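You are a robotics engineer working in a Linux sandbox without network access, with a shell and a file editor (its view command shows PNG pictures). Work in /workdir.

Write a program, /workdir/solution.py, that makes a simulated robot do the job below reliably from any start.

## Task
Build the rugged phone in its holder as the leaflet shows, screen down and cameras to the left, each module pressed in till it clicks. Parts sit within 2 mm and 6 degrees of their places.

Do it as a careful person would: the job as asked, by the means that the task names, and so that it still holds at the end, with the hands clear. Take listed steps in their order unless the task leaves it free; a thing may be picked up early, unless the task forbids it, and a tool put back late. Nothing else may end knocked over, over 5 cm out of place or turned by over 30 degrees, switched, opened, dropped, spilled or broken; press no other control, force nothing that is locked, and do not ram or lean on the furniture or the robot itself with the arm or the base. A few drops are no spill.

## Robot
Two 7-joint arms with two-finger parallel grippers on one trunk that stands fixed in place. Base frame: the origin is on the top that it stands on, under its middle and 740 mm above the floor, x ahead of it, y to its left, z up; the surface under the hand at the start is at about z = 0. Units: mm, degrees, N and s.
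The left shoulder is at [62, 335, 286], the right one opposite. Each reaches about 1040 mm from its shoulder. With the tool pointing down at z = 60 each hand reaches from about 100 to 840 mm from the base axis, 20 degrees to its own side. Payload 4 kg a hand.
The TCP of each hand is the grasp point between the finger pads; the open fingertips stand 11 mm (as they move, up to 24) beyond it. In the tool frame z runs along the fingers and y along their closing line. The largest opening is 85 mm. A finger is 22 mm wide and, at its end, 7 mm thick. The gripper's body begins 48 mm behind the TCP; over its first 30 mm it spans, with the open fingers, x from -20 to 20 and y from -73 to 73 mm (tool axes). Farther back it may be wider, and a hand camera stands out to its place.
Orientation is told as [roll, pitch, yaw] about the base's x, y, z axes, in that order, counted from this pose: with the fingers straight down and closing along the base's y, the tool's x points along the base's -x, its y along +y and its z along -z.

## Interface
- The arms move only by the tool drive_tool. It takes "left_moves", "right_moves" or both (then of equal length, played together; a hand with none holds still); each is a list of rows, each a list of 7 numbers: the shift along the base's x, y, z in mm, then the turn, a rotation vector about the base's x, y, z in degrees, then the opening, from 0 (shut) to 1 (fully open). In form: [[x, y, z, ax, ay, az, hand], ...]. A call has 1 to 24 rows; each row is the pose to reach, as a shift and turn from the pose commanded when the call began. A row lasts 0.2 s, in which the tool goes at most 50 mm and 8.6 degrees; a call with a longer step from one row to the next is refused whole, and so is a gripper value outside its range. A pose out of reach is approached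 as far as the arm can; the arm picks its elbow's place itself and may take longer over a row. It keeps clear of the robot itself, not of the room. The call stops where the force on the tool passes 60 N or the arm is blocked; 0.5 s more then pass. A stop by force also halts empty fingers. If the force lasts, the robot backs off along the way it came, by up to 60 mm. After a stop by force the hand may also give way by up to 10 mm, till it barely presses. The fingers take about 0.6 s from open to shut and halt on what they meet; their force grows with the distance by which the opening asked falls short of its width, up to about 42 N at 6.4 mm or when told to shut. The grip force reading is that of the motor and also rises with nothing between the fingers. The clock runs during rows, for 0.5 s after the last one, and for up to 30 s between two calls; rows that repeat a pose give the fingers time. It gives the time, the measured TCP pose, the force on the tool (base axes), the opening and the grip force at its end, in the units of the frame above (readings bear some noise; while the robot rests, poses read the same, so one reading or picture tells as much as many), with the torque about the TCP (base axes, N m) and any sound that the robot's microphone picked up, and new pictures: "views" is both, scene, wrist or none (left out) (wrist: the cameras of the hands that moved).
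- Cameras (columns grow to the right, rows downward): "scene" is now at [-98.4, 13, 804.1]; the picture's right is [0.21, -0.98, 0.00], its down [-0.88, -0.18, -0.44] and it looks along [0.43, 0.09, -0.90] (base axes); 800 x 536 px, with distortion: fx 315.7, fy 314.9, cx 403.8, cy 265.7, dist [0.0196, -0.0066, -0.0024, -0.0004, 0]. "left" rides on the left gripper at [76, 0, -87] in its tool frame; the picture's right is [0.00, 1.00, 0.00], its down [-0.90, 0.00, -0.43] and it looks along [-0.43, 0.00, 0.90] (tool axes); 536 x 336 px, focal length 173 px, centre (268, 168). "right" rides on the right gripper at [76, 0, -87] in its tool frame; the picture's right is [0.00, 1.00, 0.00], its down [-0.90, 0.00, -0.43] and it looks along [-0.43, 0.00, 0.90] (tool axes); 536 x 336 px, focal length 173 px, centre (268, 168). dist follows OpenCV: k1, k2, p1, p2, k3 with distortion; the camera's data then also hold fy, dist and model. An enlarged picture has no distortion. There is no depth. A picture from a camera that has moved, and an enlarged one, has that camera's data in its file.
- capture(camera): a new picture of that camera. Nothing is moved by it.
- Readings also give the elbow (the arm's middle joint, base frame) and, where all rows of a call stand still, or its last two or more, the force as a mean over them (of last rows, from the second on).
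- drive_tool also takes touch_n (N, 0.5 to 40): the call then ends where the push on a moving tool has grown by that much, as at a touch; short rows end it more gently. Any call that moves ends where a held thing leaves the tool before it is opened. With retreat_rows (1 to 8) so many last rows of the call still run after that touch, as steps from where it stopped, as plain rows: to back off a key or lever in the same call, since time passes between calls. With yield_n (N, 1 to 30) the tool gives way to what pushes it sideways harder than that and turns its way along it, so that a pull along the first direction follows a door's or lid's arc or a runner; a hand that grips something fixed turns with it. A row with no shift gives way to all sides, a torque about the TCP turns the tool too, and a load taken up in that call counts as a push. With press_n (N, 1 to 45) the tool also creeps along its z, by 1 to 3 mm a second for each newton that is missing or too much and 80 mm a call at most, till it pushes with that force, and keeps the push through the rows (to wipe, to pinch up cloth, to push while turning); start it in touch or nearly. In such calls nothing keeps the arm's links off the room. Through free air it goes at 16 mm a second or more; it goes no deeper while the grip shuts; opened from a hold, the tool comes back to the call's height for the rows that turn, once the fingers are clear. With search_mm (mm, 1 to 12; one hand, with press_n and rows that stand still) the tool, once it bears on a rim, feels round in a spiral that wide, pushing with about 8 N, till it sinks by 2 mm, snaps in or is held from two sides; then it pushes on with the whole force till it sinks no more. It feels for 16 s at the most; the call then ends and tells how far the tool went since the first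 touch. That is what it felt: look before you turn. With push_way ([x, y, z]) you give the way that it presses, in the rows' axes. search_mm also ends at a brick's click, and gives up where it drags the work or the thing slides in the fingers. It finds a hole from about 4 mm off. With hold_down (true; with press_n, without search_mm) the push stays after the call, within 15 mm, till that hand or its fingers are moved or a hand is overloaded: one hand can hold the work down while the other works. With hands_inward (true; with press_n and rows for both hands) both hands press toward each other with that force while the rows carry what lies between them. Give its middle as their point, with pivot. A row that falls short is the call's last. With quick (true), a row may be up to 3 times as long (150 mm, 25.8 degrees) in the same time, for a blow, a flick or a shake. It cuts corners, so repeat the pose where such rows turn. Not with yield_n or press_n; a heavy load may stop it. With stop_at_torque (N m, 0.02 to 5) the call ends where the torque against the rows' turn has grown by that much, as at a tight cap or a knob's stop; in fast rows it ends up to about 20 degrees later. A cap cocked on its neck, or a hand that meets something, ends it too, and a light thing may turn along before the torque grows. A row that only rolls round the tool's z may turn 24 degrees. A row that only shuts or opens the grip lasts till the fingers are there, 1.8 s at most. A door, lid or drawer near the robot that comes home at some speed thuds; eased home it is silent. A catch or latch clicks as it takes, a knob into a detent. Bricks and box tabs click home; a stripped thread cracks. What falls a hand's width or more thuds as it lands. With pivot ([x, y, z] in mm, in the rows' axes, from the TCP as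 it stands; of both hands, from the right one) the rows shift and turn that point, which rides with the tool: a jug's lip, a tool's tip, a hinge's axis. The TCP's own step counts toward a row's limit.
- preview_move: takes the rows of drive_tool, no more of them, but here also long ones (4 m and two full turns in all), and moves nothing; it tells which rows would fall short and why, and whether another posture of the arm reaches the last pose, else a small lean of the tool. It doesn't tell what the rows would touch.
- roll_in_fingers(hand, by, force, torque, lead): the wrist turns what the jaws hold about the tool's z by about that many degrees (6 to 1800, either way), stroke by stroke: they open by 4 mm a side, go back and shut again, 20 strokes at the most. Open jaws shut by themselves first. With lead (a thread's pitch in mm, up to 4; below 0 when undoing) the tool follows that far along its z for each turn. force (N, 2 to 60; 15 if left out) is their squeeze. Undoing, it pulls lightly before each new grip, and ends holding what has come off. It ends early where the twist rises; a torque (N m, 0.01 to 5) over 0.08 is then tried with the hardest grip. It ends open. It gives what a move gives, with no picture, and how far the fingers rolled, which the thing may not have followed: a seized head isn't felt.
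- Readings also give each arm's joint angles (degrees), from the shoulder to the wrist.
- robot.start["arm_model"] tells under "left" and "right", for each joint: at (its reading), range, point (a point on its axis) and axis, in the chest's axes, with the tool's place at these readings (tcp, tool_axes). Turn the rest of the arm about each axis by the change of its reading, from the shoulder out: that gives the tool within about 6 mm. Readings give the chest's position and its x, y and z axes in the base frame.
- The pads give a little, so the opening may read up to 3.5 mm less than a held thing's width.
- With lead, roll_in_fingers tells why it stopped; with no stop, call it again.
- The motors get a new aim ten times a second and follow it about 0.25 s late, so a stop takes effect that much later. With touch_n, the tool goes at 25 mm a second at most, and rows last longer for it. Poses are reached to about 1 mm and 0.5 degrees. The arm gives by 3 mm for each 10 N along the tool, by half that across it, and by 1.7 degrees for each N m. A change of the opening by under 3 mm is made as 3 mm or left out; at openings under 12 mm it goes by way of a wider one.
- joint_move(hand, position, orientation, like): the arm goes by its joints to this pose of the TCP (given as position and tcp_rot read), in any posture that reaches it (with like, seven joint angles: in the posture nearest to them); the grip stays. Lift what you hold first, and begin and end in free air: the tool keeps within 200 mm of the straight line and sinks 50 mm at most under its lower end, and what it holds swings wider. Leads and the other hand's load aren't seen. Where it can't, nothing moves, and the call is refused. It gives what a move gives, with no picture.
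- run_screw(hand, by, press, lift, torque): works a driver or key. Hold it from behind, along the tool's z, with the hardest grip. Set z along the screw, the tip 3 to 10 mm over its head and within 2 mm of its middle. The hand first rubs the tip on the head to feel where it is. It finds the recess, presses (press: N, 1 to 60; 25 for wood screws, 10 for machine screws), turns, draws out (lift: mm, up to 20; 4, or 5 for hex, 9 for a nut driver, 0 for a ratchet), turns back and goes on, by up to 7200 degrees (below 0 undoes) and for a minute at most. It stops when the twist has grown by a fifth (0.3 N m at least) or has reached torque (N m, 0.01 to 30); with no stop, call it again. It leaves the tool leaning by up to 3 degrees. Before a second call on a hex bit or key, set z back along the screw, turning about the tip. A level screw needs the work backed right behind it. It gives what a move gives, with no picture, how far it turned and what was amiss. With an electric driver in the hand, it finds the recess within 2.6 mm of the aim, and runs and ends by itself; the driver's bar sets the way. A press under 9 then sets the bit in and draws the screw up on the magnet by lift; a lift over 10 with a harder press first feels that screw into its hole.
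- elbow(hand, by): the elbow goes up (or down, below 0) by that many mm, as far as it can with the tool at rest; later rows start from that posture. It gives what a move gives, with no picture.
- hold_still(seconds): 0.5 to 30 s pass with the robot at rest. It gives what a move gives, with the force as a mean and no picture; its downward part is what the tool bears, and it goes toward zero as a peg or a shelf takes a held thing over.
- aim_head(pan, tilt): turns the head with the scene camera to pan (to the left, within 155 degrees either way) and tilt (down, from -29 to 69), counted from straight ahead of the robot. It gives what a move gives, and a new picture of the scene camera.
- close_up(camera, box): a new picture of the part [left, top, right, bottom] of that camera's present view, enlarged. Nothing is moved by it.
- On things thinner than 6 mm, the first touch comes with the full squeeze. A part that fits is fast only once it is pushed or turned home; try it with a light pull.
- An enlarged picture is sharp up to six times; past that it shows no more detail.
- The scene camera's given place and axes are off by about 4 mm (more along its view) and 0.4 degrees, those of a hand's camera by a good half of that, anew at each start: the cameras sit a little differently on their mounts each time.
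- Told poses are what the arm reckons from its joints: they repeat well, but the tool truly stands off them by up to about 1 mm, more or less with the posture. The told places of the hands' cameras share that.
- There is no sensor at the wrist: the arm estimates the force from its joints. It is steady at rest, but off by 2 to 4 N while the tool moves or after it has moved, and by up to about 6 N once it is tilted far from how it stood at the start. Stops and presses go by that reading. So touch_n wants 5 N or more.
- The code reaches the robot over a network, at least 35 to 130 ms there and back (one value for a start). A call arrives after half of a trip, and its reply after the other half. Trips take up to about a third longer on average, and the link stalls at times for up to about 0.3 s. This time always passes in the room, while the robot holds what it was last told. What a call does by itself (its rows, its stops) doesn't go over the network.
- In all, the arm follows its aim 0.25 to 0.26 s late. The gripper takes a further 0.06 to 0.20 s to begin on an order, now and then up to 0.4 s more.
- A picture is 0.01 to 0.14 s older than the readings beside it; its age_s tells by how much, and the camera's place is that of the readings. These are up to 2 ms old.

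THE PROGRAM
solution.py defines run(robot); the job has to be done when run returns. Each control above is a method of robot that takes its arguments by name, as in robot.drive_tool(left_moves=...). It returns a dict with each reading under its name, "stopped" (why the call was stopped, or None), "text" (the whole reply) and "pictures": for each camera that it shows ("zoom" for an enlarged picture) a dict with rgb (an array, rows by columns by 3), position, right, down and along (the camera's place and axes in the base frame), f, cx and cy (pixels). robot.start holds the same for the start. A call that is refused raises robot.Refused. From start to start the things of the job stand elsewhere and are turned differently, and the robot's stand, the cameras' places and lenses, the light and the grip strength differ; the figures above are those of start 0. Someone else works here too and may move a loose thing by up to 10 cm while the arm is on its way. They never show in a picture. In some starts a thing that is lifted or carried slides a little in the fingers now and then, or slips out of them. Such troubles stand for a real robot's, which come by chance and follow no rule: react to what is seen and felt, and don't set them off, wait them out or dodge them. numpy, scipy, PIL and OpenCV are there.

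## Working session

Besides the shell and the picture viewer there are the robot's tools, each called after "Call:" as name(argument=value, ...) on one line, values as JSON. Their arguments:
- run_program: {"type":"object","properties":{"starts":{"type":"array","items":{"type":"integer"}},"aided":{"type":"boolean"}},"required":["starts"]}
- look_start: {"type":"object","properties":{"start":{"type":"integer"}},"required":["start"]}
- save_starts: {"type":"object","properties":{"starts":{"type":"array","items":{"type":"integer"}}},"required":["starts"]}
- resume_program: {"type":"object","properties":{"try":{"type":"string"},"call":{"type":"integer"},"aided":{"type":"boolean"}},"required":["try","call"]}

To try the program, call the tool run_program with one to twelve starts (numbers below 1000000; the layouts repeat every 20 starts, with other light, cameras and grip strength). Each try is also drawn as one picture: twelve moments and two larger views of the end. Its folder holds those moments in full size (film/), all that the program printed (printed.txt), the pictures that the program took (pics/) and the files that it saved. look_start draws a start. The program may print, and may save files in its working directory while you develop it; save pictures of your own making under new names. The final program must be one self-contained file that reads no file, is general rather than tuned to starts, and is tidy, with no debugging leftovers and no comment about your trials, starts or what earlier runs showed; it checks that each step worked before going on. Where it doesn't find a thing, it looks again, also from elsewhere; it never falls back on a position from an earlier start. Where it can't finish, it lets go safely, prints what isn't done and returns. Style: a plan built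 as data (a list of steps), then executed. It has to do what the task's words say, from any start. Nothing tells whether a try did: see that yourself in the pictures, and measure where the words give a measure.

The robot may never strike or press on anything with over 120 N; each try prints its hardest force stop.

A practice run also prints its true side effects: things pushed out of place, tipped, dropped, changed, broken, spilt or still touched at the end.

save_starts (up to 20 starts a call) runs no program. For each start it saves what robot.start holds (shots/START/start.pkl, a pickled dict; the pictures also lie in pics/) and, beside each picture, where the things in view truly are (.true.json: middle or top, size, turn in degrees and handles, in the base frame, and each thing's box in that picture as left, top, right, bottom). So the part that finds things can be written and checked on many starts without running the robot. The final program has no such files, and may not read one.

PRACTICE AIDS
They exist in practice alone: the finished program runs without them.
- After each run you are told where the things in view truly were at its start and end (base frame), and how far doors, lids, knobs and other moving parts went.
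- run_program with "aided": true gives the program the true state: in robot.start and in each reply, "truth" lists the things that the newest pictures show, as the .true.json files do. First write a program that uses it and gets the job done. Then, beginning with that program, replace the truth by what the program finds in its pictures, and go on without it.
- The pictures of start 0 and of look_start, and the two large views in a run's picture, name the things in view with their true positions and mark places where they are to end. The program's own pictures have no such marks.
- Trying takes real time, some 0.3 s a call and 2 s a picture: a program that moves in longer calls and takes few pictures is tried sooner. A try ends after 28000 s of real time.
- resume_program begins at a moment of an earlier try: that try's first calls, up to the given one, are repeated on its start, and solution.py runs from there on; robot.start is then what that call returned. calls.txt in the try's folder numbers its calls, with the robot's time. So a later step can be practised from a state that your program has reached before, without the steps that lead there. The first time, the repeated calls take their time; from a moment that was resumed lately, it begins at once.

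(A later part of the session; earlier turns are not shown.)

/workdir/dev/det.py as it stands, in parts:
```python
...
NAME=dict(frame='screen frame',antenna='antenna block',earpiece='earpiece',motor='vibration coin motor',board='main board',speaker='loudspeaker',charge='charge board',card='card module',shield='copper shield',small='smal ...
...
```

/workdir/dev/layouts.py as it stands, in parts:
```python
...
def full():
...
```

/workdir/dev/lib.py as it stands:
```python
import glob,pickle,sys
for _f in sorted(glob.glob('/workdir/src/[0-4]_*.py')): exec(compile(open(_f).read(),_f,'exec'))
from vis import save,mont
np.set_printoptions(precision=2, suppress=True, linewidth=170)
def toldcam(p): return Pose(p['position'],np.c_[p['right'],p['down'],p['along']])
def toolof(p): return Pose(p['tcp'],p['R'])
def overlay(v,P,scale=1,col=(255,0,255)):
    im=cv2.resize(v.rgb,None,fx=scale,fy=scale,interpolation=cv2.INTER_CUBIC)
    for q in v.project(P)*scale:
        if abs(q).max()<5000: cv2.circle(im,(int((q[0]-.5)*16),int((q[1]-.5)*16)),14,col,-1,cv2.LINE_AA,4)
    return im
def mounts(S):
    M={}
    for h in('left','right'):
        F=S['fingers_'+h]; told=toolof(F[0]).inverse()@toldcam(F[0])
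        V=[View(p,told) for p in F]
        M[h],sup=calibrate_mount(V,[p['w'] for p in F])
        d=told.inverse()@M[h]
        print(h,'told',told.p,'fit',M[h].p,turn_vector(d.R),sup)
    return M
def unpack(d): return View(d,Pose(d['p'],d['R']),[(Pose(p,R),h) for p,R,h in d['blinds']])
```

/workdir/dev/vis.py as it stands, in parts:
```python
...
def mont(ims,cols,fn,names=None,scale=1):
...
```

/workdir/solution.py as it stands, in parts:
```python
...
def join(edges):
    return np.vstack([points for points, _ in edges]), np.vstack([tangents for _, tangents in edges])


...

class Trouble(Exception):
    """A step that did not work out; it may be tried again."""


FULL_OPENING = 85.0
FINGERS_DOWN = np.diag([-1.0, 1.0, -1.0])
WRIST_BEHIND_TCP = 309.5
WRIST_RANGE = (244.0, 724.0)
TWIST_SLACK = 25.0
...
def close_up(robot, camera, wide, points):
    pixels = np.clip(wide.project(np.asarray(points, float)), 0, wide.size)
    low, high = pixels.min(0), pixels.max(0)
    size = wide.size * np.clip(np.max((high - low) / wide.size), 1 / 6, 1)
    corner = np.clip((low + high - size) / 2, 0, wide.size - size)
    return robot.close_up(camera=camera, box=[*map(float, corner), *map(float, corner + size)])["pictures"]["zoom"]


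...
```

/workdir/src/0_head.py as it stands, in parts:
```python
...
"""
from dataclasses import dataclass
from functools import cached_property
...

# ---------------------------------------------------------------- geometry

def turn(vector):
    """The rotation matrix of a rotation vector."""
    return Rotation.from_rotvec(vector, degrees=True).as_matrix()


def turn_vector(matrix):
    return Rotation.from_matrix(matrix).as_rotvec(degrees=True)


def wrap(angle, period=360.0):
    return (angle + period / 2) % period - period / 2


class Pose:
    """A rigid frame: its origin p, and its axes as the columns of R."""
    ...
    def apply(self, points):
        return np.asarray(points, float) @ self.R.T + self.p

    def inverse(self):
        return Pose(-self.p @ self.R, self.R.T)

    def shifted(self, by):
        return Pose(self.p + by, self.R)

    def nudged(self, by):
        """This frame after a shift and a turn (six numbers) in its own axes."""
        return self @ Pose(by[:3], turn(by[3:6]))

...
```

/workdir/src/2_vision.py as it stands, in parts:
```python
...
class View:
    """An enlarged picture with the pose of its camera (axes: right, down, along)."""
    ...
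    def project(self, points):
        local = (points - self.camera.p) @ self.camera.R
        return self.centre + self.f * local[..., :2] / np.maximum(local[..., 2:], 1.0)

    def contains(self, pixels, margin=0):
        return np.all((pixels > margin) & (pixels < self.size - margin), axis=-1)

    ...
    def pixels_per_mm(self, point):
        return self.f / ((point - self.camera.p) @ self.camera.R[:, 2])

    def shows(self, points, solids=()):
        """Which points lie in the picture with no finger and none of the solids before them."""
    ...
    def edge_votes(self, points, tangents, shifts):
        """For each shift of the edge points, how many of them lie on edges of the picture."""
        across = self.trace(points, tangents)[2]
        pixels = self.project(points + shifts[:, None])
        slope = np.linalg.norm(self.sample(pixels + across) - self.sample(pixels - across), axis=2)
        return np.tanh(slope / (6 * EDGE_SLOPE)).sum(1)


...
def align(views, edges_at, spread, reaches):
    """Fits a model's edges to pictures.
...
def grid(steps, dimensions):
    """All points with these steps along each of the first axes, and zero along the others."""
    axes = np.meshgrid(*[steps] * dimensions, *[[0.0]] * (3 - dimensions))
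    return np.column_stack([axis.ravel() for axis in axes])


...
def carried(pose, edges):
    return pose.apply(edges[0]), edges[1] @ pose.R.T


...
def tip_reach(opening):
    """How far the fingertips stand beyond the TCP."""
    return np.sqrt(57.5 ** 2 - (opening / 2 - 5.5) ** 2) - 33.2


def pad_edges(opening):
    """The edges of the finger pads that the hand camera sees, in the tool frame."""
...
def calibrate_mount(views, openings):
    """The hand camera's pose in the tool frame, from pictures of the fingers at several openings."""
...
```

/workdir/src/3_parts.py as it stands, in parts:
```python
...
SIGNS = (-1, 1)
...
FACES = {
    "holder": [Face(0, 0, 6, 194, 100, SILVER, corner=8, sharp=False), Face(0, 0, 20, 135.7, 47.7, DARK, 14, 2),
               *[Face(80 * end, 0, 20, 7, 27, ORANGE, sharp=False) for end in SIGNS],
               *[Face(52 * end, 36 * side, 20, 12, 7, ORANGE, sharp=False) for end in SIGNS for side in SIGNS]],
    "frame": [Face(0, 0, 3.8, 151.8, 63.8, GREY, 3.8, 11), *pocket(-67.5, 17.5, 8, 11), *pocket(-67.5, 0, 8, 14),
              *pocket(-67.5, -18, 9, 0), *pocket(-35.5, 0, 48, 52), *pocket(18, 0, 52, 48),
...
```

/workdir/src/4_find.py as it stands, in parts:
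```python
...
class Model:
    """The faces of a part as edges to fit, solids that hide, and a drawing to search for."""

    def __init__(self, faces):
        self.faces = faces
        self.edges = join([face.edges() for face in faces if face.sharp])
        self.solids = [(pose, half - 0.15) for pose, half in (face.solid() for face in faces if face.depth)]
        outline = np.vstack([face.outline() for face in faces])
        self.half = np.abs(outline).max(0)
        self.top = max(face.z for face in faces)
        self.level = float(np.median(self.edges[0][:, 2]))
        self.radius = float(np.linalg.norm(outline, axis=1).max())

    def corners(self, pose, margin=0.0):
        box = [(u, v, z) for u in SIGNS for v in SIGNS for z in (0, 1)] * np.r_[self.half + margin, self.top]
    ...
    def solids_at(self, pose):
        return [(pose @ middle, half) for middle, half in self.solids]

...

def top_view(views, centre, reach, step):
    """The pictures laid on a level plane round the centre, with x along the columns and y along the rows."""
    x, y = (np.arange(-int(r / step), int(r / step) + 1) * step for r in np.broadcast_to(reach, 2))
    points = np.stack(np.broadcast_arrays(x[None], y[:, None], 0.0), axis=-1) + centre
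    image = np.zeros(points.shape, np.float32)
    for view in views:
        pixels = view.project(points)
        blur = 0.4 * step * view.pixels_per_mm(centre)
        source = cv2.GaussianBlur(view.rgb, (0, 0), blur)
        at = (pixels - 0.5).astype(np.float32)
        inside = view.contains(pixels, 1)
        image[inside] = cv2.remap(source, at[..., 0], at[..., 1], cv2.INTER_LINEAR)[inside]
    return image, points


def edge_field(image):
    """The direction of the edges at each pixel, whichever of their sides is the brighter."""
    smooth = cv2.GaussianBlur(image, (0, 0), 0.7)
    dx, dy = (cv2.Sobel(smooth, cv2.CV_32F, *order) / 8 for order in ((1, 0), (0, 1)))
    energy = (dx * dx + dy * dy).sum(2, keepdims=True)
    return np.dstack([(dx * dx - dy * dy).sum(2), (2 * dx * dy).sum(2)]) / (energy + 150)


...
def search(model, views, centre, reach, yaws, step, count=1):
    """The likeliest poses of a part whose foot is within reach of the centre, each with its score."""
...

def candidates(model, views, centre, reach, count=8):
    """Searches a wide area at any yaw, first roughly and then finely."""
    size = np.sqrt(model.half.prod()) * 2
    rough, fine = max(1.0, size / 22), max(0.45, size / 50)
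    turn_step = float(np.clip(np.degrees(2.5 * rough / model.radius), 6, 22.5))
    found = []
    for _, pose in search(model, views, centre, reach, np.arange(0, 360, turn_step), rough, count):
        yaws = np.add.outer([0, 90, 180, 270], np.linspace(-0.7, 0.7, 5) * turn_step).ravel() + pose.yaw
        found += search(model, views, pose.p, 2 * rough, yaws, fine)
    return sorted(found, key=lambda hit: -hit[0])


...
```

```bash
cd /workdir; cp -r src src_ctx2; python - <<'E'
import re
p='src/0_head.py'; s=open(p).read()
s=s.replace("from dataclasses import dataclass","from dataclasses import dataclass, replace")
s=s.replace('''

# ---------------------------------------------------------------- geometry
''','''

class Trouble(Exception):
    """Something that did not work out; the step may be tried again."""


# ---------------------------------------------------------------- geometry
''')
open(p,'w').write(s)
p='src/3_parts.py'; s=open(p).read()
s=s.rstrip()+'''

# The turn after which a part looks the same again; a round one has none of its own.
SYMMETRY = {"holder": 180, "antenna": 180, "earpiece": 180, "speaker": 180, "card": 180, "shield": 180,
            "ribbon": 180, "coil": 180, "grip": 180, "window": 180, "small": 90, "medium": 90, "large": 90,
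            "motor": 1, "reader": 1}


def moved(faces, by):
    return [replace(face, u=face.u + by[0], v=face.v + by[1], z=face.z + by[2]) for face in faces]


'''
open(p,'w').write(s)
p='src/4_find.py'; s=open(p).read()
s=s.replace('''    def __init__(self, faces):
        self.faces = faces
''','''    def __init__(self, faces, symmetry=360):
        self.faces, self.symmetry = faces, symmetry
''')
s=s.replace('''        self.radius = float(np.linalg.norm(outline, axis=1).max())
''','''        self.radius = float(np.linalg.norm(outline, axis=1).max())
        self.size = 2 * np.sqrt(self.half.prod())
''')
a=s.index('def top_view'); b=s.index('def edge_field')
s=s[:a]+'''def top_view(views, centre, reach, step):
    """The pictures laid on a level plane round the centre, with x along the columns and y along the rows."""
    x, y = (np.arange(-int(r / step), int(r / step) + 1) * step for r in np.broadcast_to(reach, 2))
    points = np.stack(np.broadcast_arrays(x[None], y[:, None], 0.0), axis=-1) + centre
    image, border = np.zeros(points.shape, np.float32), np.ones(points.shape[:2])
    for view in views:
        if view.contains(view.project(points[::4, ::4])).any():
            pixels = view.project(points)
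            inside = np.minimum(pixels, view.size - pixels).min(2)
            source = cv2.GaussianBlur(view.rgb, (0, 0), 0.4 * step * view.pixels_per_mm(centre))
            at = (pixels - 0.5).astype(np.float32)
            image[inside > border] = cv2.remap(source, at[..., 0], at[..., 1], cv2.INTER_LINEAR)[inside > border]
            border = np.maximum(border, inside)
    return image, points


'''+s[b:]
a=s.index('def candidates')
s=s[:a]+'''def candidates(model, views, centre, reach, count=5):
    """Searches a wide area at any yaw, first roughly and then finely."""
    rough, fine = max(1.0, model.size / 22), max(0.45, model.size / 50)
    turn_step = float(np.clip(np.degrees(2.5 * rough / model.radius), 6, 22.5))
    found = []
    for _, pose in search(model, views, centre, reach, np.arange(0, model.symmetry, turn_step), rough, count):
        yaws = np.add.outer(np.arange(0, model.symmetry, 90), np.linspace(-0.7, 0.7, 5) * turn_step)
        found += search(model, views, pose.p, 2 * rough, yaws.ravel() + pose.yaw, fine)
    return found


def blue_mats(views, centre, reach):
    """The middle and the reach of each large blue patch."""
    step = 4.0
    image, points = top_view(views, centre, reach, step)
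    blue = (image[..., 2] > 1.5 * image[..., 0] + 15).astype(np.uint8)
    boxes = [(points[y, x], points[y + rows - 1, x + columns - 1])
             for x, y, columns, rows, area in cv2.connectedComponentsWithStats(blue)[2][1:] if area * step ** 2 > 9000]
    return [((low + high)[:2] / 2, (high - low)[:2] / 2) for low, high in boxes]


def visible_edges(model, pose, view):
    points, tangents = model.edges
    seen = view.shows(pose.apply(points), model.solids_at(pose))
    if seen.sum() < 8:
        raise Trouble("it is out of sight")
    return points[seen], tangents[seen]


def best_shift(model, pose, view, shifts):
    """The pose after that one of the shifts which lays most of the model's edges on the picture's."""
    votes = view.edge_votes(*carried(pose, visible_edges(model, pose, view)), shifts)
    return pose.shifted(shifts[votes.argmax()])


def fit(model, pose, views, spread):
    """The pose at which the model's edges lie best on the pictures, and the share of them that do."""
    edges = [visible_edges(model, pose, view) for view in views]
    x, support = align(views, lambda x: [carried(pose.nudged(x), part) for part in edges],
                       np.array(spread, float), (5, 3, 2))
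    return pose.nudged(x), support


def fit_level(model, pose, view, reach, spread=(1, 1, 0.4, 1.5, 1.5, 2.5)):
    """Fits a thing of known height that lies within reach of the pose."""
    return fit(model, best_shift(model, pose, view, grid(np.arange(-reach, reach + 0.1, 0.3), 2)), [view], spread)


def fit_height(model, pose, views, reach, spread=(1, 1, 1, 1.5, 1.5, 1.5)):
    """Fits a thing whose pose agrees with the first view, and whose height is within reach of it."""
    ray = pose.apply((0, 0, model.level)) - views[0].camera.p
    shifts = np.outer(np.arange(-reach, reach + 0.1, 0.3), ray / ray[2])
    return fit(model, best_shift(model, pose, views[1], shifts), views, spread)


MODELS = {name: Model(faces, SYMMETRY.get(name, 360)) for name, faces in FACES.items()}


'''
open(p,'w').write(s)
E
cat > src/5_arm.py <<'E'
# ---------------------------------------------------------------- the arms

FULL_OPENING = 85.0
FINGERS_DOWN = np.diag([-1.0, 1.0, -1.0])
UPPER_ARM, FOREARM, WRIST_BEHIND_TCP = 420.8, 314.3, 309.5
WRIST_RANGE = (247.0, 722.0)
TWIST_SLACK = 25.0
TRAVEL_HEIGHT = 125.0


def tool_pose(position, yaw, lean=(0, 0)):
    """The tool pointing down, turned by yaw and then leant about its own x and y."""
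    return Pose(position, turn((0, 0, yaw)) @ FINGERS_DOWN @ turn((*lean, 0)))


def yaw_and_lean(pose):
    """The reverse of tool_pose."""
    down = np.array([0, 0, -1.0]) @ pose.R
    axis = np.cross(down, (0, 0, 1))
    lean = axis * np.degrees(np.arctan2(np.linalg.norm(axis), down[2])) / max(np.linalg.norm(axis), 1e-9)
    return Pose(R=pose.R @ turn(-lean) @ FINGERS_DOWN).yaw, lean[:2]


def at_height(pose, z):
    return Pose((*pose.p[:2], z), pose.R)


def camera_pose(picture):
    axes = np.column_stack([picture["right"], picture["down"], picture["along"]])
    return Pose(picture["position"], Rotation.from_matrix(axes).as_matrix())


class Arm:
    """One arm with its gripper and its hand camera."""

    def __init__(self, robot, side):
        self.robot, self.side = robot, side
        self.reading = robot.start
        self.aim, self.opening_aim = self.pose, FULL_OPENING
        self.parked = False
        model = robot.start["arm_model"][side]
        self.shoulder = np.array([*model["point"][0][:2], model["point"][1][2]]) + robot.start["chest position"]
        self.swing_sign, self.roll_sign = np.sign(model["axis"][0][2]), np.sign(model["axis"][6][2])
        self.wide_picture = robot.start["pictures"][side]
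        self.mount = self.pose.inverse() @ camera_pose(self.wide_picture)

    @property
    def pose(self):
        angles = self.reading[self.side + "_tcp_rot"]
        return Pose(self.reading[self.side + "_position"],
                    Rotation.from_euler("xyz", angles, degrees=True).as_matrix() @ FINGERS_DOWN)

    @property
    def opening(self):
        return self.reading[self.side + "_opening"]

    @property
    def push(self):
        return self.reading[self.side + "_wrist_force"][2]

    @property
    def clicked(self):
        return any(word in str(self.reading.get("heard")) for word in ("snap", "click"))

    def holds(self, width):
        return self.reading[self.side + "_finger_force"] > 8 and -2.5 < self.opening - width < 2

    # ---- reach

    def wrist(self, pose):
        return pose.apply((0, 0, -WRIST_BEHIND_TCP)) - self.shoulder

    def within_reach(self, pose):
        """The pose, leant about the fingertips by no more than it takes to be reached."""
        x, y, _ = self.wrist(pose)
        axis = np.array([-y, x, 0]) / np.hypot(x, y) * np.sign(np.mean(WRIST_RANGE) - np.hypot(x, y))
        tips = Pose(pose.apply((0, 0, tip_reach(10))))
        for angle in np.arange(0, 30, 0.5):
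            leant = tips @ Pose(R=turn(axis * angle)) @ tips.inverse() @ pose
            if WRIST_RANGE[0] <= np.linalg.norm(self.wrist(leant)) <= WRIST_RANGE[1]:
                break
        return leant

    def polar(self, pose):
        """A pose as the wrist's radius and bearing from the shoulder, height, twist and lean.

        The last joint runs from end to end as the twist goes from 0 to 360.
        """
        x, y, _ = self.wrist(pose)
        bearing = np.degrees(np.arctan2(y, x))
        yaw, lean = yaw_and_lean(pose)
        return np.r_[np.hypot(x, y), bearing, pose.p[2], (yaw - bearing) % 360, lean]

    def from_polar(self, radius, bearing, height, twist, *lean):
        R = tool_pose((0, 0, 0), twist + bearing, lean).R
        position = self.shoulder + turn((0, 0, bearing))[:, 0] * radius + WRIST_BEHIND_TCP * R[:, 2]
        return Pose((*position[:2], height), R)

    def upright_posture(self, pose):
        """The joint angles that reach a pose with the elbow straight above the line to the wrist."""
        radius, bearing, _, twist = self.polar(pose)[:4]
        wrist = self.wrist(pose)
        bend = np.arccos(np.clip((wrist @ wrist - UPPER_ARM ** 2 - FOREARM ** 2) / (2 * UPPER_ARM * FOREARM), -1, 1))
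        lift = np.arctan2(radius, wrist[2]) - np.arctan2(FOREARM * np.sin(bend), UPPER_ARM + FOREARM * np.cos(bend))
        lift, bend = np.degrees([lift, bend])
        return [self.swing_sign * bearing, lift, 0, bend, 0, 180 - lift - bend, self.roll_sign * (twist - 180)]

    def path_to(self, target, stride):
        """Poses along an arc round the shoulder, which stays in reach where both of its ends are."""
        start, end = self.polar(self.aim), self.polar(target)
        by_joint = 180 + self.roll_sign * self.reading[self.side + "_joint angles"][6]
        start[3] = by_joint + wrap(start[3] - by_joint)
        short_way = start[3] + wrap(end[3] - start[3])
        if -TWIST_SLACK < short_way < 360 + TWIST_SLACK or abs(short_way - start[3]) < 10:
            end[3] = short_way
        change = end - start
        length = max(np.linalg.norm(target.p - self.aim.p), np.radians(abs(change[1])) * max(start[0], end[0]))
        angle = abs(change[1] + change[3]) + np.linalg.norm(change[4:])
        count = int(max(length / stride, angle / 7.5)) + 1
        return [self.from_polar(*(start + change * k / count)) for k in range(1, count + 1)]

    # ---- motion

    def drive(self, poses, opening=None, **options):
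        """Plays poses as rows; the aim is what the robot was last told."""
        self.opening_aim = self.opening_aim if opening is None else float(np.clip(opening, 0, FULL_OPENING))
        rows = [[*map(float, pose.p - self.aim.p), *map(float, turn_vector(pose.R @ self.aim.R.T)),
                 self.opening_aim / FULL_OPENING] for pose in poses]
        self.reading = self.robot.drive_tool(**{self.side + "_moves": rows}, **options)
        self.aim = poses[-1]
        if self.reading["stopped"] or "out of reach" in self.reading["text"]:
            self.aim = self.pose
            raise Trouble(f"the {self.side} arm did not finish a move: {self.reading['stopped'] or 'out of reach'}")

    def go(self, target, opening=None, stride=30.0, **options):
        self.parked = False
        poses = self.path_to(target, stride) + [target]
        for first in range(0, len(poses), 20):
            self.drive(poses[first:first + 20], opening, **options)

    def go_exactly(self, target):
        """Goes to a pose and makes up for what the arm falls short by. Returns the aim that it took."""
        self.go(target)
        miss = target.p - self.pose.p
        if np.linalg.norm(miss) > 0.3:
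            self.drive([self.aim.shifted(miss)] * 2)
        return self.aim

    def set_opening(self, opening):
        self.drive([self.aim] * 3, opening)

    def travel(self, target):
        """Takes the empty hand to a pose high over the table, into the upright posture."""
        if self.aim.p[2] < TRAVEL_HEIGHT - 5:
            self.go(self.within_reach(at_height(self.aim, TRAVEL_HEIGHT)))
        angles = Rotation.from_matrix(target.R @ FINGERS_DOWN).as_euler("xyz", degrees=True)
        self.parked = False
        try:
            self.reading = self.robot.joint_move(hand=self.side, position=target.p.tolist(), orientation=angles.tolist(),
                                                 like=[float(angle) for angle in self.upright_posture(target)])
        except self.robot.Refused:
            self.go(target)
            return
        self.aim = target
        if self.reading["stopped"]:
            self.aim = self.pose
            raise Trouble(f"the {self.side} arm did not finish a move: {self.reading['stopped']}")

    def park(self):
        """Up and out of the other arm's way, with the camera looking down on the table."""
        if not self.parked:
            self.travel(self.from_polar(290, -5 * np.sign(self.shoulder[1]), 510, 180, 0, 0))
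            self.parked = True

    # ---- the hand camera

    def finger_blinds(self):
        """Boxes round the fingers and the palm, in the tool frame."""
        gap, tip = self.opening / 2, tip_reach(self.opening)
        boxes = [((0, 0, -75), (38, 75, 28))]
        for side in SIGNS:
            boxes += [((0, side * (gap + 3.5), tip - 20), (11.3, 3.8, 20.3)),
                      ((0, side * (gap + 12), tip - 42), (14, 10, 30)),
                      ((0, side * (gap / 2 + 22), -35), (20, gap / 2 + 20, 22))]
        return [(Pose(middle), np.array(half)) for middle, half in boxes]

    def look(self, points, load=()):
        """An enlarged picture that holds these points. The load is boxes in the tool frame that hide."""
        tool = self.pose
        wide = View(self.wide_picture, tool @ self.mount)
        pixels = np.clip(wide.project(np.asarray(points, float)), 0, wide.size)
        low, high = pixels.min(0), pixels.max(0)
        size = wide.size * np.clip(np.max((high - low) / wide.size), 1 / 6, 1)
        corner = np.clip((low + high - size) / 2, 0, wide.size - size)
        reply = self.robot.close_up(camera=self.side, box=[*map(float, corner), *map(float, corner + size)])
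        return View(reply["pictures"]["zoom"], wide.camera,
                    [(tool @ pose, half) for pose, half in [*self.finger_blinds(), *load]])

    def scan(self, centre, reach, tile):
        """Pictures that between them cover a rectangle of the table, none much larger than the tile."""
        counts = np.ceil(2 * np.asarray(reach) / tile).astype(int)
        half = reach / counts
        corners = np.array([(i, j) for i in SIGNS for j in SIGNS]) * (half + 10)
        return [self.look(np.c_[centre - reach + half * (2 * np.array(cell) + 1) + corners, np.full(4, 15.0)])
                for cell in np.ndindex(*counts)]

    def calibrate(self):
        """Finds out how the camera sits on the hand, by looking at the fingers."""
        views, openings = [], []
        for opening in (13, 43, FULL_OPENING):
            self.set_opening(opening)
            view = self.look(self.pose.apply(pad_edges(self.opening)[0] * (1.6, 1.15, 1.15)))
            view.camera = self.mount
            views.append(view)
            openings.append(self.opening)
        mount, support = calibrate_mount(views, openings)
        if support < 0.6:
            raise Trouble(f"the {self.side} camera does not show its fingers")
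        self.mount = mount


E
cat > src/6_plan.py <<'E'
# ---------------------------------------------------------------- the plan

@dataclass(frozen=True)
class Step:
    """One part to be fitted."""
    part: str
    title: str
    seat: tuple         # where its foot belongs, in the frame of the phone
    closing: str        # the axis of the part along which the fingers close
    width: float        # its width along that axis
    tips: tuple         # the point between the fingertips, in the frame of the part
    drop: float         # how far above the seat it is let go, so that the fingers clear what is round it
    presses: tuple      # the points on its top to be pressed

    @property
    def model(self):
        return MODELS[self.part]

    def tool_at(self, point, opening, flip):
        """The tool with its fingertips at a point, in the frame of the part."""
        return tool_pose(np.add(point, (0, 0, tip_reach(opening))), flip + (90 if self.closing == "u" else 0))

    def grasp(self, flip):
        return self.tool_at(self.tips, self.width, flip)


PLAN = [
    Step("frame", "screen frame", (0, 0, 0), "v", 64, (0, 0, -3), 0.5, ()),
    Step("antenna", "antenna block", (-67.5, 17.5, 4), "u", 8, (0, 0, 1.4), 1.0, ((0, 0, 5),)),
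    Step("earpiece", "earpiece", (-67.5, 0, 4), "u", 8, (0, 0, 1.5), 1.0, ((0, 0, 5),)),
    Step("motor", "coin motor", (-67.5, -18, 4), "u", 9, (0, 0, 0.6), 1.0, ((0, -1, 4.2),)),
    Step("board", "main board", (-35.5, 0, 4), "v", 52, (8, 0, -0.8), 2.3, ((4, 1, 6),)),
    Step("speaker", "loudspeaker", (58.5, -13, 4), "u", 21, (0, 0, 1.6), 1.0, ((0, 0, 6),)),
    Step("charge", "charge board", (58.5, 13, 4), "u", 21, (0, 0, -0.8), 3.2, ((4, 0, 5.5),)),
    Step("card", "card module", (-31.5, -17, 6), "u", 14, (0, -2, 0.6), 1.0, ((0, -1, 4),)),
    Step("shield", "copper shield", (-31.5, 17, 6), "u", 14, (0, 3.5, 0.6), 1.0, ((0, 1, 4),)),
    Step("small", "small camera", (-51, 16, 6), "u", 9, (0, 0, 2), 2.3, ((0, 0, 6.2),)),
    Step("medium", "medium camera", (-51, 0, 6), "u", 11, (0, 0, 2.5), 1.8, ((0, 0, 6.7),)),
    Step("large", "large camera", (-51, -17, 6), "u", 13, (0, 0, 3), 1.3, ((0, 0, 7.2),)),
    Step("cell", "cell", (18, 0, 4), "v", 48, (0, 0, 2), 1.0, ((0, 0, 6.2),)),
    Step("ribbon", "bridge ribbon", (18.25, 12, 6), "v", 9, (0, 0, 4.4), 1.0, ((0, 0, 7.7), (-34.75, 0, 7.1), (34.75, 0, 7.1))),
    Step("link", "power link", (-10.5, -14, 6), "v", 10, (-6, 0, 3.4), 1.0, ((-5, 0, 7.1),)),
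    Step("coil", "charging coil", (24, -10, 10), "u", 26, (0, -2, -0.3), 1.2, ((0, 0, 3),)),
    Step("cover", "back cover", (0, 0, 4), "v", 64, (0, 0, 6.5), 1.2, ((0, 0, 12), (-55, 0, 12), (55, 0, 12))),
    Step("window", "camera window", (-51, 0, 16), "u", 18, (0, 0, 0.6), 1.0, ((0, 0, 4.2),)),
    Step("reader", "fingerprint reader", (-24, 0, 16), "v", 12, (0, 0, 0.6), 1.0, ((0, 0, 4),)),
    Step("grip", "finger grip", (28, 0, 16), "v", 18, (0, 0, 0.6), 1.0, ((0, 0, 4),)),
]


E
ls pics | head -80
```

```text
a.png
b.png
c.png
d.png
m0.png
m1.png
top.png
```

```bash
cd /workdir; ls runs/002_start0/pics runs/003_start0/pics | grep png | head -60; tail -40 runs/003_start0/solution.py | cut -c1-200
```

```text
000_left.png
000_right.png
000_scene.png
001_zoom.png
002_zoom.png
003_zoom.png
004_zoom.png
005_zoom.png
006_zoom.png
007_zoom.png
008_zoom.png
009_zoom.png
000_left.png
000_right.png
000_scene.png
002_right.png
002_scene.png
003_zoom.png
004_zoom.png
005_zoom.png
006_zoom.png
007_zoom.png
008_zoom.png
009_left.png
R0 = np.diag([-1., 1., -1.])
def rot_of(rpy): return Rot.from_euler('xyz', rpy, degrees=True).as_matrix() @ R0
class Arm:
    def __init__(s, robot, name):
        s.robot, s.name = robot, name
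        st = robot.start
        s.p = np.array(st[name+'_position'], float); s.R = rot_of(st[name+'_tcp_rot']); s.g = st[name+'_opening']/85.3
        s.g=min(1,max(0,s.g))
        s.last = st
    def move(s, p=None, rpy=None, g=None, speed=45, hold=0, **kw):
        p = s.p if p is None else np.array(p, float)
        R = s.R if rpy is None else rot_of(rpy)
        g = s.g if g is None else g
        while True:
            d = p - s.p; rv = Rot.from_matrix(R @ s.R.T).as_rotvec(degrees=True)
            n = max(1, int(np.ceil(max(np.linalg.norm(d)/speed, np.linalg.norm(rv)/8))))
            m = min(n, 24-hold)
            rows = [[*(d*k/n), *(rv*k/n), g] for k in range(1, m+1)]
            if m==n: rows += [rows[-1]]*hold
            r = s.robot.drive_tool(**{s.name+'_moves': [[float(x) for x in w] for w in rows]}, **kw)
            s.last = r; s.g = g
            if r['stopped']:
                print('STOP', r['stopped'])
                s.p = np.array(r[s.name+'_position']); s.R = rot_of(r[s.name+'_tcp_rot']); return r
            s.p = s.p + d*m/n; s.R = Rot.from_rotvec(rv*m/n, degrees=True).as_matrix() @ s.R
            if m == n: return r
def proj(pic, P):
    d = np.asarray(P, float) - pic['position']
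    z = d @ pic['along']
    return np.stack([pic['cx'] + pic['f']*(d @ pic['right'])/z, pic['cy'] + pic['f']*(d @ pic['down'])/z], -1)
def run(robot):
    L=Arm(robot,'left'); R=Arm(robot,'right')
    L.move([400,400,300]); r=R.move([400,-450,300], views='both')
    print(r['text'])
    for i in range(3):
        for j in range(2):
            x=385+j*80; y=80+i*42
            robot.close_up(camera='scene', box=[x,y,x+90,y+60])
    r=L.move([440,0,230],rpy=[0,-15,0],views='wrist')
    print(r['text'])
```

```bash
cd /workdir/dev; python - <<'E'
from vis import *
mont([cv2.imread(f'../runs/003_start0/pics/00{k}_zoom.png')[:,:,::-1] for k in (3,5,7,4,6,8)],3,'../pics/a.png',scale=0.62)
E
```

```text
(no output)
```

View /workdir/pics/a.png

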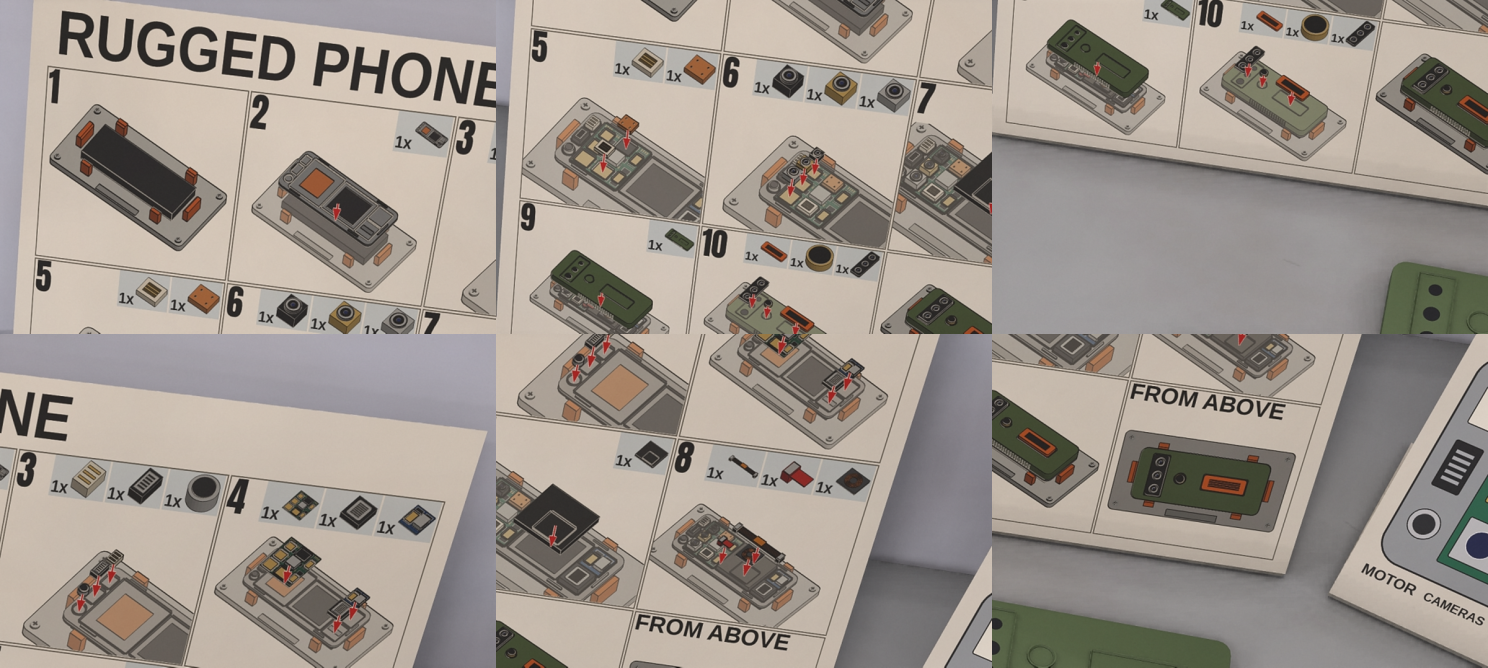

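```bash
cd /workdir; python - <<'E'
p='src/6_plan.py'; L=open(p).read().split('\n')
i=[k for k,l in enumerate(L) if l.strip().startswith('Step("window"')][0]
L[i],L[i+2]=L[i+2],L[i]
open(p,'w').write('\n'.join(L))
E
cat > src/7_job.py <<'E'
# ---------------------------------------------------------------- the job

TABLE_CENTRE, TABLE_REACH = np.array([300.0, 90.0]), np.array([300.0, 600.0])
WIDE_TILE, FINE_TILE = (600, 800), (150, 250)
BED_HEIGHT, STAND_HEIGHT = 20.0, 13.0
HOVER = 18.0
STEP_BACK = 45.0
LONG_PART = 100.0
GOOD_SUPPORT = 0.6
ATTEMPTS = 4
PRESS_DEPTHS = (3, 6, 9, 12, 15, 18, 21)
PRESS_LIMIT = 47.0


def up(pose, height):
    return pose.shifted((0, 0, height))


def stepped_back(pose):
    """The tool drawn back so that its camera is nearly over what was under the fingers."""
    return pose.shifted(-STEP_BACK * pose.R[:, 0] * (1, 1, 0))


class Job:
    """What is known of the table, and the work on it."""

    def __init__(self, robot):
        self.arms = [Arm(robot, side) for side in ("left", "right")]
        self.places = {}
        self.phone = None
        self.built = moved(FACES["holder"], (0, 0, -BED_HEIGHT))

    # ---- finding things

    def nearest_arms(self, point):
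        return sorted(self.arms, key=lambda arm: np.linalg.norm(arm.shoulder[:2] - point[:2]))

    def like_phone(self, model, pose):
        """Of the poses in which a part looks the same, the one that is turned most like the phone."""
        return pose @ Pose.level(0, 0, 0, wrap(pose.yaw - self.phone.yaw, model.symmetry) + self.phone.yaw - pose.yaw)

    def is_taken(self, point):
        """Whether something else is known to lie there."""
        return any(np.all(np.abs(pose.inverse().apply(point)[:2]) < MODELS[name].half)
                   for name, pose in self.places.items())

    def assign(self, names, areas):
        """Notes the likeliest free place of each of these things. An area is pictures, centre and reach."""
        hits = [(score, name, pose) for name in names for views, centre, reach in areas for score, pose
                in candidates(MODELS[name], views, np.r_[centre, 0 if name in ("holder", "cover") else STAND_HEIGHT], reach)]
        for score, name, pose in sorted(hits, key=lambda hit: -hit[0]):
            if score > 0.3 and name not in self.places and not self.is_taken(pose.p):
                self.places[name] = pose

    def halves(self, tile):
        """Each half of the table, as its arm sees it."""
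        reach = TABLE_REACH * (1, 0.62)
        centres = [TABLE_CENTRE + (0, np.sign(arm.shoulder[1])) * (TABLE_REACH - reach) for arm in self.arms]
        return [(arm.scan(centre, reach, tile), centre, reach) for arm, centre in zip(self.arms, centres)]

    def survey(self):
        for arm in self.arms:
            arm.park()
        for arm in self.arms:
            arm.calibrate()
        halves = self.halves(WIDE_TILE)
        self.assign(["holder", "frame", "cover"], halves)
        mats = blue_mats([view for views, *_ in halves for view in views], np.r_[TABLE_CENTRE, 3], TABLE_REACH)
        self.assign([step.part for step in PLAN if step.part not in ("frame", "cover")],
                    [(self.nearest_arms(centre)[0].scan(centre, reach, FINE_TILE), centre, reach) for centre, reach in mats])
        if "holder" not in self.places:
            raise Trouble("the holder is not to be seen")
        holder = self.places["holder"]
        self.phone = Pose.level(*holder.p[:2], BED_HEIGHT, wrap(holder.yaw + 90, 180) - 90)

    def look_again(self, step, near, attempt):
        """Searches for a part round where it last was, and then all over the table."""
        for arm in self.arms:
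            arm.park()
        if near is not None:
            arm, reach = self.nearest_arms(near.p)[attempt % 2 - 1], np.array([140.0, 140.0])
            self.assign([step.part], [(arm.scan(near.p[:2], reach, FINE_TILE), near.p[:2], reach)])
        if step.part not in self.places:
            self.assign([step.part], self.halves(FINE_TILE))
        if step.part not in self.places:
            raise Trouble("it is not to be seen")

    # ---- choosing a hand

    def awkwardness(self, arm, pose):
        """How much a pose leans, strains the wrist, or nears the robot's columns and the leaflet."""
        pose = arm.within_reach(pose)
        radius, _, _, twist, *lean = arm.polar(pose)
        hand = pose.apply([(95, 0, -87), *[(30 * i, 65 * j, -60) for i in SIGNS for j in SIGNS]])
        links = np.linspace(arm.shoulder, arm.shoulder + arm.wrist(pose), 12)
        columns = np.array([other.shoulder[:2] for other in self.arms] + [(0, 0)])
        to_columns = np.linalg.norm(hand[:, None, :2] - columns, axis=2).min()
        to_mast = np.linalg.norm(links[:, :2], axis=1).min()
        behind = self.phone.inverse().apply(hand)[:, 1].max()
        return (5 * np.linalg.norm(lean) + abs(radius - 430) / 50 + abs(twist - 180) / 60 + max(0, abs(twist - 180) - 135)
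                + 3 * max(0, 70 - to_columns) + 3 * max(0, 100 - to_mast) + max(0, behind - 130))

    def hands_for(self, step, part):
        """The arms and the two ways round of their hands, the best for carrying this part first."""
        def cost(option):
            arm, flip = option
            ends = [pose @ step.grasp(flip) for pose in (part, self.seat_of(step))]
            return sum(self.awkwardness(arm, end) + 0.5 * self.awkwardness(arm, stepped_back(up(end, HOVER)))
                       for end in ends)

        return sorted([(arm, flip) for arm in self.arms for flip in (0, 180)], key=cost)

    def seat_of(self, step):
        return self.phone @ Pose(step.seat)

    # ---- one part

    def inspect(self, arm, flip, step, guess):
        """The pose of a loose part, from two close looks. The hand ends over it."""
        model, grasp = step.model, step.grasp(flip)
        vantage = stepped_back(up(guess, HOVER + 8) @ grasp)
        for other in self.arms:
            if other is not arm:
                other.park()
        arm.travel(arm.within_reach(at_height(vantage, TRAVEL_HEIGHT)))
        arm.go(arm.within_reach(vantage), step.width + 10)
        views = [arm.look(model.corners(guess, 12))]
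        fine = max(0.35, model.size / 70)
        turns = np.linspace(-8, 8, 5) * min(1, 30 / model.radius) if model.symmetry > 1 else np.zeros(1)
        score, pose = search(model, views, guess.p, 14, guess.yaw + turns, fine)[0]
        pose, support = fit_level(model, pose, views[0], 2 * fine, (1.5, 1.5, 2, 1, 1, 3))
        self.log("first", step, arm, views, pose, support, score)
        if support < GOOD_SUPPORT - 0.1:
            raise Missing("it is not where it was seen")
        arm.go(arm.within_reach(up(Pose.level(*pose.p[:2], guess.p[2], pose.yaw), HOVER) @ grasp))
        views.append(arm.look(model.corners(pose, 8)))
        pose, support = fit_height(model, pose, views, 15)
        self.log("second", step, arm, views, pose, support)
        if support < GOOD_SUPPORT:
            raise Missing("what lies there does not look like it")
        return pose

    def pick(self, arm, flip, step, part):
        """Grips a part and lifts it. Returns its pose in the tool frame."""
        level = Pose.level(*part.p, part.yaw)
        grasp = arm.within_reach(level @ step.grasp(flip))
        arm.go(up(grasp, step.model.top + 5))
        arm.go(grasp, touch_n=12)
        arm.set_opening(step.width - 4)
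        gripped = arm.holds(step.width)
        self.log("gripped", step, arm)
        if not gripped:
            arm.set_opening(step.width + 10)
            raise Missing("the fingers missed it")
        tool = arm.pose
        upright = tool_pose(tool.p, *yaw_and_lean(tool)[:1], (0, yaw_and_lean(tool)[1][1]))
        arm.go(arm.within_reach(up(grasp, self.seat_of(step).p[2] + HOVER - part.p[2])), stride=15)
        return Pose((tool.inverse() @ level).p, upright.R.T @ level.R)

    def align_over_seat(self, arm, step, held):
        """Carries the part over its seat and measures both. Returns the part's pose in the tool frame."""
        model, phone = step.model, Model(self.built)
        load = [(held @ Pose((0, 0, model.top / 2)), np.r_[model.half, model.top / 2] + 1.5)]
        aside = -75 * self.phone.R[:, 1] if model.half[0] * 2 > LONG_PART else 0
        hover = up(self.seat_of(step), HOVER).shifted(aside) @ held.inverse()
        outline = [(80 * i, 35 * j, z) for i in SIGNS for j in SIGNS for z in (0, 14)]
        views = []
        for pose in (stepped_back(hover), hover):
            arm.go(arm.within_reach(pose))
            self.check_hold(arm, step)
            views.append(arm.look(self.phone.apply(outline), load))
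        pose = self.phone
        if step is PLAN[0]:
            holder = search(MODELS["holder"], views[:1], pose.p - (0, 0, BED_HEIGHT), 12, pose.yaw + np.linspace(-4, 4, 9), 1)
            pose = up(holder[0][1], BED_HEIGHT)
        pose, support = fit_level(phone, pose, views[0], 3, (1, 1, 0.6, 0.3, 0.3, 1))
        pose, support = fit_height(phone, pose, views, 2, (1, 1, 1, 0.3, 0.3, 1))
        self.log("phone", step, arm, views, pose, support, model=phone)
        if support < GOOD_SUPPORT:
            raise Trouble("the phone does not look as it should")
        self.phone = pose
        view = arm.look(model.corners(arm.pose @ held, 4))
        pose, support = fit_level(model, arm.pose @ held, view, 3)
        self.log("in hand", step, arm, [view], pose, support, (arm.pose @ held).inverse() @ pose)
        if support < GOOD_SUPPORT - 0.1:
            raise Trouble("it cannot be made out between the fingers")
        return arm.pose.inverse() @ pose

    def check_hold(self, arm, step):
        if not arm.holds(step.width):
            raise Missing("it slipped out of the fingers")

    def set_down(self, arm, step, held):
        """Lowers the part to its seat and lets go."""
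        release = up(self.seat_of(step), step.drop) @ held.inverse()
        arm.go(arm.within_reach(up(release, HOVER - step.drop)))
        aim = arm.go_exactly(up(release, 4))
        arm.go(up(aim, -4), stride=2)
        self.log("down", step, arm, extra=release.inverse() @ arm.pose)
        arm.set_opening(step.width + 5)
        arm.go(arm.within_reach(up(aim, HOVER)), stride=10)

    def offset_from_seat(self, arm, step):
        """Looks at the part on its seat. Returns its pose and how far its corners are off sideways."""
        model, seat = step.model, self.seat_of(step)
        view = arm.look(model.corners(seat, 5))
        pose, support = fit_level(model, up(seat, 0.8 if step.presses else 0), view, 3.5)
        self.log("seated", step, arm, [view], pose, support, seat.inverse() @ pose)
        if support < GOOD_SUPPORT - 0.1:
            raise Missing("it is not on its seat")
        off = seat.inverse() @ pose
        return pose, np.linalg.norm(off.p[:2]) + abs(np.radians(off.yaw)) * model.radius * 0.5

    def press(self, arm, flip, step):
        """Presses the part with the shut fingertips, harder and harder, till it clicks."""
        for point in step.presses:
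            touch = arm.within_reach(self.seat_of(step) @ step.tool_at(point, 0, flip))
            arm.go(up(touch, 12), 0)
            arm.go(up(touch, 3))
            rest, clicked = arm.push, False
            for depth in PRESS_DEPTHS:
                arm.drive([up(touch, -depth)] * 2)
                clicked = arm.clicked
                self.log("press", step, arm, extra=(touch.inverse() @ arm.pose, arm.push - rest))
                if clicked or arm.push - rest > PRESS_LIMIT:
                    break
            arm.go(up(touch, 12), stride=10)
            if clicked:
                return
        if step.presses:
            raise Trouble("it did not click")

    def fit_part(self, step):
        last = self.places.get(step.part)
        for attempt in range(ATTEMPTS):
            try:
                if step.part not in self.places:
                    self.look_again(step, last, attempt)
                last = self.like_phone(step.model, self.places.pop(step.part))
                arm, flip = self.hands_for(step, last)[0]
                part = self.inspect(arm, flip, step, last)
                held = self.pick(arm, flip, step, part)
                held = self.align_over_seat(arm, step, held)
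                self.set_down(arm, step, held)
                pose, off = self.offset_from_seat(arm, step)
                if off > 1.5:
                    raise Trouble(f"it lies {off:.1f} mm beside its seat")
                self.press(arm, flip, step)
                self.built += moved(step.model.faces, step.seat)
                return
            except Missing as trouble:
                print(f"{step.title}: {trouble}")
        raise Trouble("it could not be fitted")

    def log(self, *args, **more):
        pass


class Missing(Trouble):
    """A part is not where it was thought to be."""


def run(robot):
    job, to_do = Job(robot), list(PLAN)
    try:
        job.survey()
        while to_do:
            job.fit_part(to_do[0])
            to_do.pop(0)
    except Trouble as trouble:
        print(f"Stopped at the {to_do[0].title}: {trouble}. Not fitted:", ", ".join(step.title for step in to_do))
    for arm in job.arms:
        arm.park()
E
cat > src/9_debug.py <<'E'


# ---- DEBUG
import pickle, time as _time
np.set_printoptions(precision=2, suppress=True, linewidth=200)
_LOG=[]; _F=open('log.txt','w'); _T0=_time.time()
def _p(*a):
    print(*a,file=_F); _F.flush()
def _pack(v): return dict(png=cv2.imencode('.png',v.rgb)[1],f=v.f,cx=v.centre[0],cy=v.centre[1],p=v.camera.p,R=v.camera.R,blinds=[(b.p,b.R,h) for b,h in v.blinds])
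def _s(x):
    if isinstance(x,Pose):
        r=turn_vector(x.R); return '[%.2f %.2f %.2f | %.1f %.1f %.1f]'%(*x.p,*r)
    if isinstance(x,tuple): return ' '.join(map(_s,x))
    if isinstance(x,float): return '%.2f'%x
    return str(x)
def _log(self,tag,step,arm,views=(),pose=None,support=None,extra=None,model=None):
    r=arm.reading
    _p(f"{r['time_s']:.0f}/{_time.time()-_T0:.0f}",step.part,tag,arm.side[0],
       '' if pose is None else '(%.1f %.1f %.2f y%.1f t%.1f) s=%.2f'%(*pose.p,pose.yaw,pose.tilt,support),'' if extra is None else _s(extra),
       '' if views else 'w%.1f g%.0f F%s %s'%(arm.opening,r[arm.side+'_finger_force'],np.array(r[arm.side+'_wrist_force']),r.get('heard','')),
       np.round(r[arm.side+'_joint angles']).astype(int) if tag in('gripped','down') else '')
    if views:
        with open('views.pkl','ab') as f:
            pickle.dump(dict(tag=tag,part=step.part,side=arm.side,views=[_pack(v) for v in views],p=pose.p,R=pose.R,support=support,tool=(arm.pose.p,arm.pose.R),opening=arm.opening,faces=[tuple(vars(x).values()) for x in (model or step.model).faces]),f)
Job.log=_log
_survey=Job.survey
def _survey2(self):
    _survey(self)
    _p('survey',round(_time.time()-_T0),{n:(*np.round(p.p[:2]).astype(int).tolist(),round(p.yaw)) for n,p in self.places.items()})
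Job.survey=_survey2
_assign=Job.assign
def _assign2(self,names,areas):
    with open('scans.pkl','ab') as f: pickle.dump(dict(names=names,areas=[([_pack(v) for v in V],c,r) for V,c,r in areas]),f)
    _assign(self,names,areas)
Job.assign=_assign2
_run=run
def run(robot):
    class Spy:
        def __getattr__(self,k):
            v=getattr(robot,k)
            if k not in('drive_tool','joint_move'): return v
            def call(**a):
                try: r=v(**a)
                except robot.Refused as e:
                    _p('REFUSED',k,str(e)[:300]); raise
                if r['stopped'] or 'reach' in r['text'] or 'short' in r['text']: _p('STOPPED',k,r['stopped'],'|',r['text'].split('\n')[-1][:300])
                if r.get('heard') and r['heard']!='snap': _p('HEARD',r['heard'])
                return r
            return call
    _run(Spy())
E
cat src/[0-9]_*.py > solution.py; python -c "import solution"; rm -f log.txt
cat > dev/plansim.py <<'E'
import glob,pickle,sys
for _f in sorted(glob.glob('/workdir/src/[0-7]_*.py')): exec(compile(open(_f).read(),_f,'exec'))
import layouts
from det import NAME
TR=layouts.full()
class R: pass
for s in range(20):
    r=R(); r.start=pickle.load(open(f'/workdir/shots/{s}/start.pkl','rb'))
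    j=Job(r); t=TR[s]
    f=t['screen frame']; c=t['green back cover']
    yaw=(f[2]+c[2])/2
    # holder roughly
    v=turn((0,0,yaw))[:2,1]; u=turn((0,0,yaw))[:2,0]
    h=f[:2]+v*125
    j.phone=Pose.level(*h,20,yaw)
    o=[]
    for st in PLAN:
        p=t[NAME[st.part]]; part=j.like_phone(st.model,Pose.level(*p[:2],0 if st.part=='cover' else 13,p[2]))
        arm,flip=j.hands_for(st,part)[0]
        g=arm.within_reach(part@st.grasp(flip)); a=arm.within_reach(stepped_back(up(part,26)@st.grasp(flip)))
        pl=arm.polar(g); aw=j.awkwardness(arm,part@st.grasp(flip)); aw2=j.awkwardness(arm,stepped_back(up(part,26)@st.grasp(flip)))
        sp=j.awkwardness(arm,j.seat_of(st)@st.grasp(flip))
        if max(aw,aw2,sp)>12: o.append(f"{st.part}:{arm.side[0]} r{pl[0]:.0f} tw{pl[3]:.0f} l{pl[4]:.0f},{pl[5]:.0f} [{aw:.0f} {aw2:.0f} {sp:.0f}]")
    print(s,round(yaw),'; '.join(o))
E
cd dev; python plansim.py
```

```text
0 -91 speaker:r r484 tw89 l0,0 [3 14 2]; cover:r r458 tw240 l0,0 [26 25 1]
1 -70 antenna:l r293 tw136 l0,0 [14 4 3]; motor:l r240 tw153 l-2,-5 [32 62 4]; speaker:r r717 tw270 l-0,-0 [10 12 14]; charge:l r327 tw140 l0,0 [50 11 2]; card:r r719 tw274 l-9,-1 [52 60 8]; small:l r245 tw163 l0,0 [4 29 3]; large:l r246 tw133 l0,0 [4 17 4]; link:l r242 tw54 l-4,3 [31 6 3]; cover:l r411 tw118 l0,0 [66 69 3]
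2 -106 cover:r r487 tw221 l0,0 [44 42 1]; grip:r r283 tw276 l0,0 [5 14 2]; window:l r719 tw263 l-2,0 [20 20 1]Traceback (most recent call last):
  File "/workdir/dev/plansim.py", line 10, in <module>
    f=t['screen frame']; c=t['green back cover']
                           ~^^^^^^^^^^^^^^^^^^^^
KeyError: 'green back cover'
```

Call:
run_program(starts=[15])

```text
start 15: the program ran to its end; ended at 284 s after 220 calls; force stops 0; side effects: none; picture: runs/009_start15/film.png
truly, at the start (base frame, mm): screen frame middle [256.0, 85.0, 16.0], turned -94.0 degrees; vibration coin motor middle [360.0, 270.0, 15.0], turned -99.0 degrees; earpiece middle [425.0, 318.0, 16.0], turned -101.0 degrees; antenna block middle [483.0, 261.0, 16.0], turned -101.0 degrees; main board middle [400.0, -192.0, 16.0], turned -117.0 degrees; charge board middle [487.0, 313.0, 16.0], turned -90.0 degrees; loudspeaker middle [352.0, 167.0, 16.0], turned -93.0 degrees; copper shield middle [480.0, 209.0, 15.0], turned -96.0 degrees; card module middle [356.0, 218.0, 15.0], turned -89.0 degrees; large camera middle [422.0, 266.0, 17.0], turned -95.0 degrees; medium camera middle [364.0, 322.0, 16.0], turned -102.0 degrees; phone cell middle [326.0, -153.0, 17.0], turned -118.0 degrees; charging coil middle [287.0, -219.0, 14.0], turned -115.0 degrees; red power link middle [417.0, 208.0, 17.0], turned -95.0 degrees; orange bridge ribbon middle [345.0, -281.0, 17.0], turned -119.0 degrees; green back cover middle [473.0, 10.0, 7.0], turned -103.0 degrees
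truly, at the end (base frame, mm): screen frame middle [373.0, 30.0, 23.0], turned -90.0 degrees; vibration coin motor middle [355.0, 97.0, 26.0], turned -99.0 degrees; earpiece middle [373.0, 97.0, 27.0], turned -90.0 degrees; antenna block middle [391.0, 97.0, 27.0], turned -89.0 degrees; main board middle [373.0, 65.0, 28.0], turned -91.0 degrees; charge board middle [386.0, -29.0, 28.0], turned -86.0 degrees; loudspeaker middle [360.0, -29.0, 27.0], turned -90.0 degrees; copper shield middle [480.0, 209.0, 15.0], turned -96.0 degrees; card module middle [356.0, 218.0, 15.0], turned -89.0 degrees; large camera middle [422.0, 266.0, 17.0], turned -95.0 degrees; medium camera middle [364.0, 322.0, 16.0], turned -102.0 degrees; phone cell middle [326.0, -153.0, 17.0], turned -118.0 degrees; charging coil middle [287.0, -219.0, 14.0], turned -115.0 degrees; red power link middle [417.0, 208.0, 17.0], turned -95.0 degrees; orange bridge ribbon middle [345.0, -281.0, 17.0], turned -119.0 degrees; green back cover middle [473.0, 10.0, 7.0], turned -103.0 degrees
Stopped at the charge board: it did not click. Not fitted: charge board, card module, copper shield, small camera, medium camera, large camera, cell, bridge ribbon, power link, charging coil, back cover, finger grip, fingerprint reader, camera window
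```

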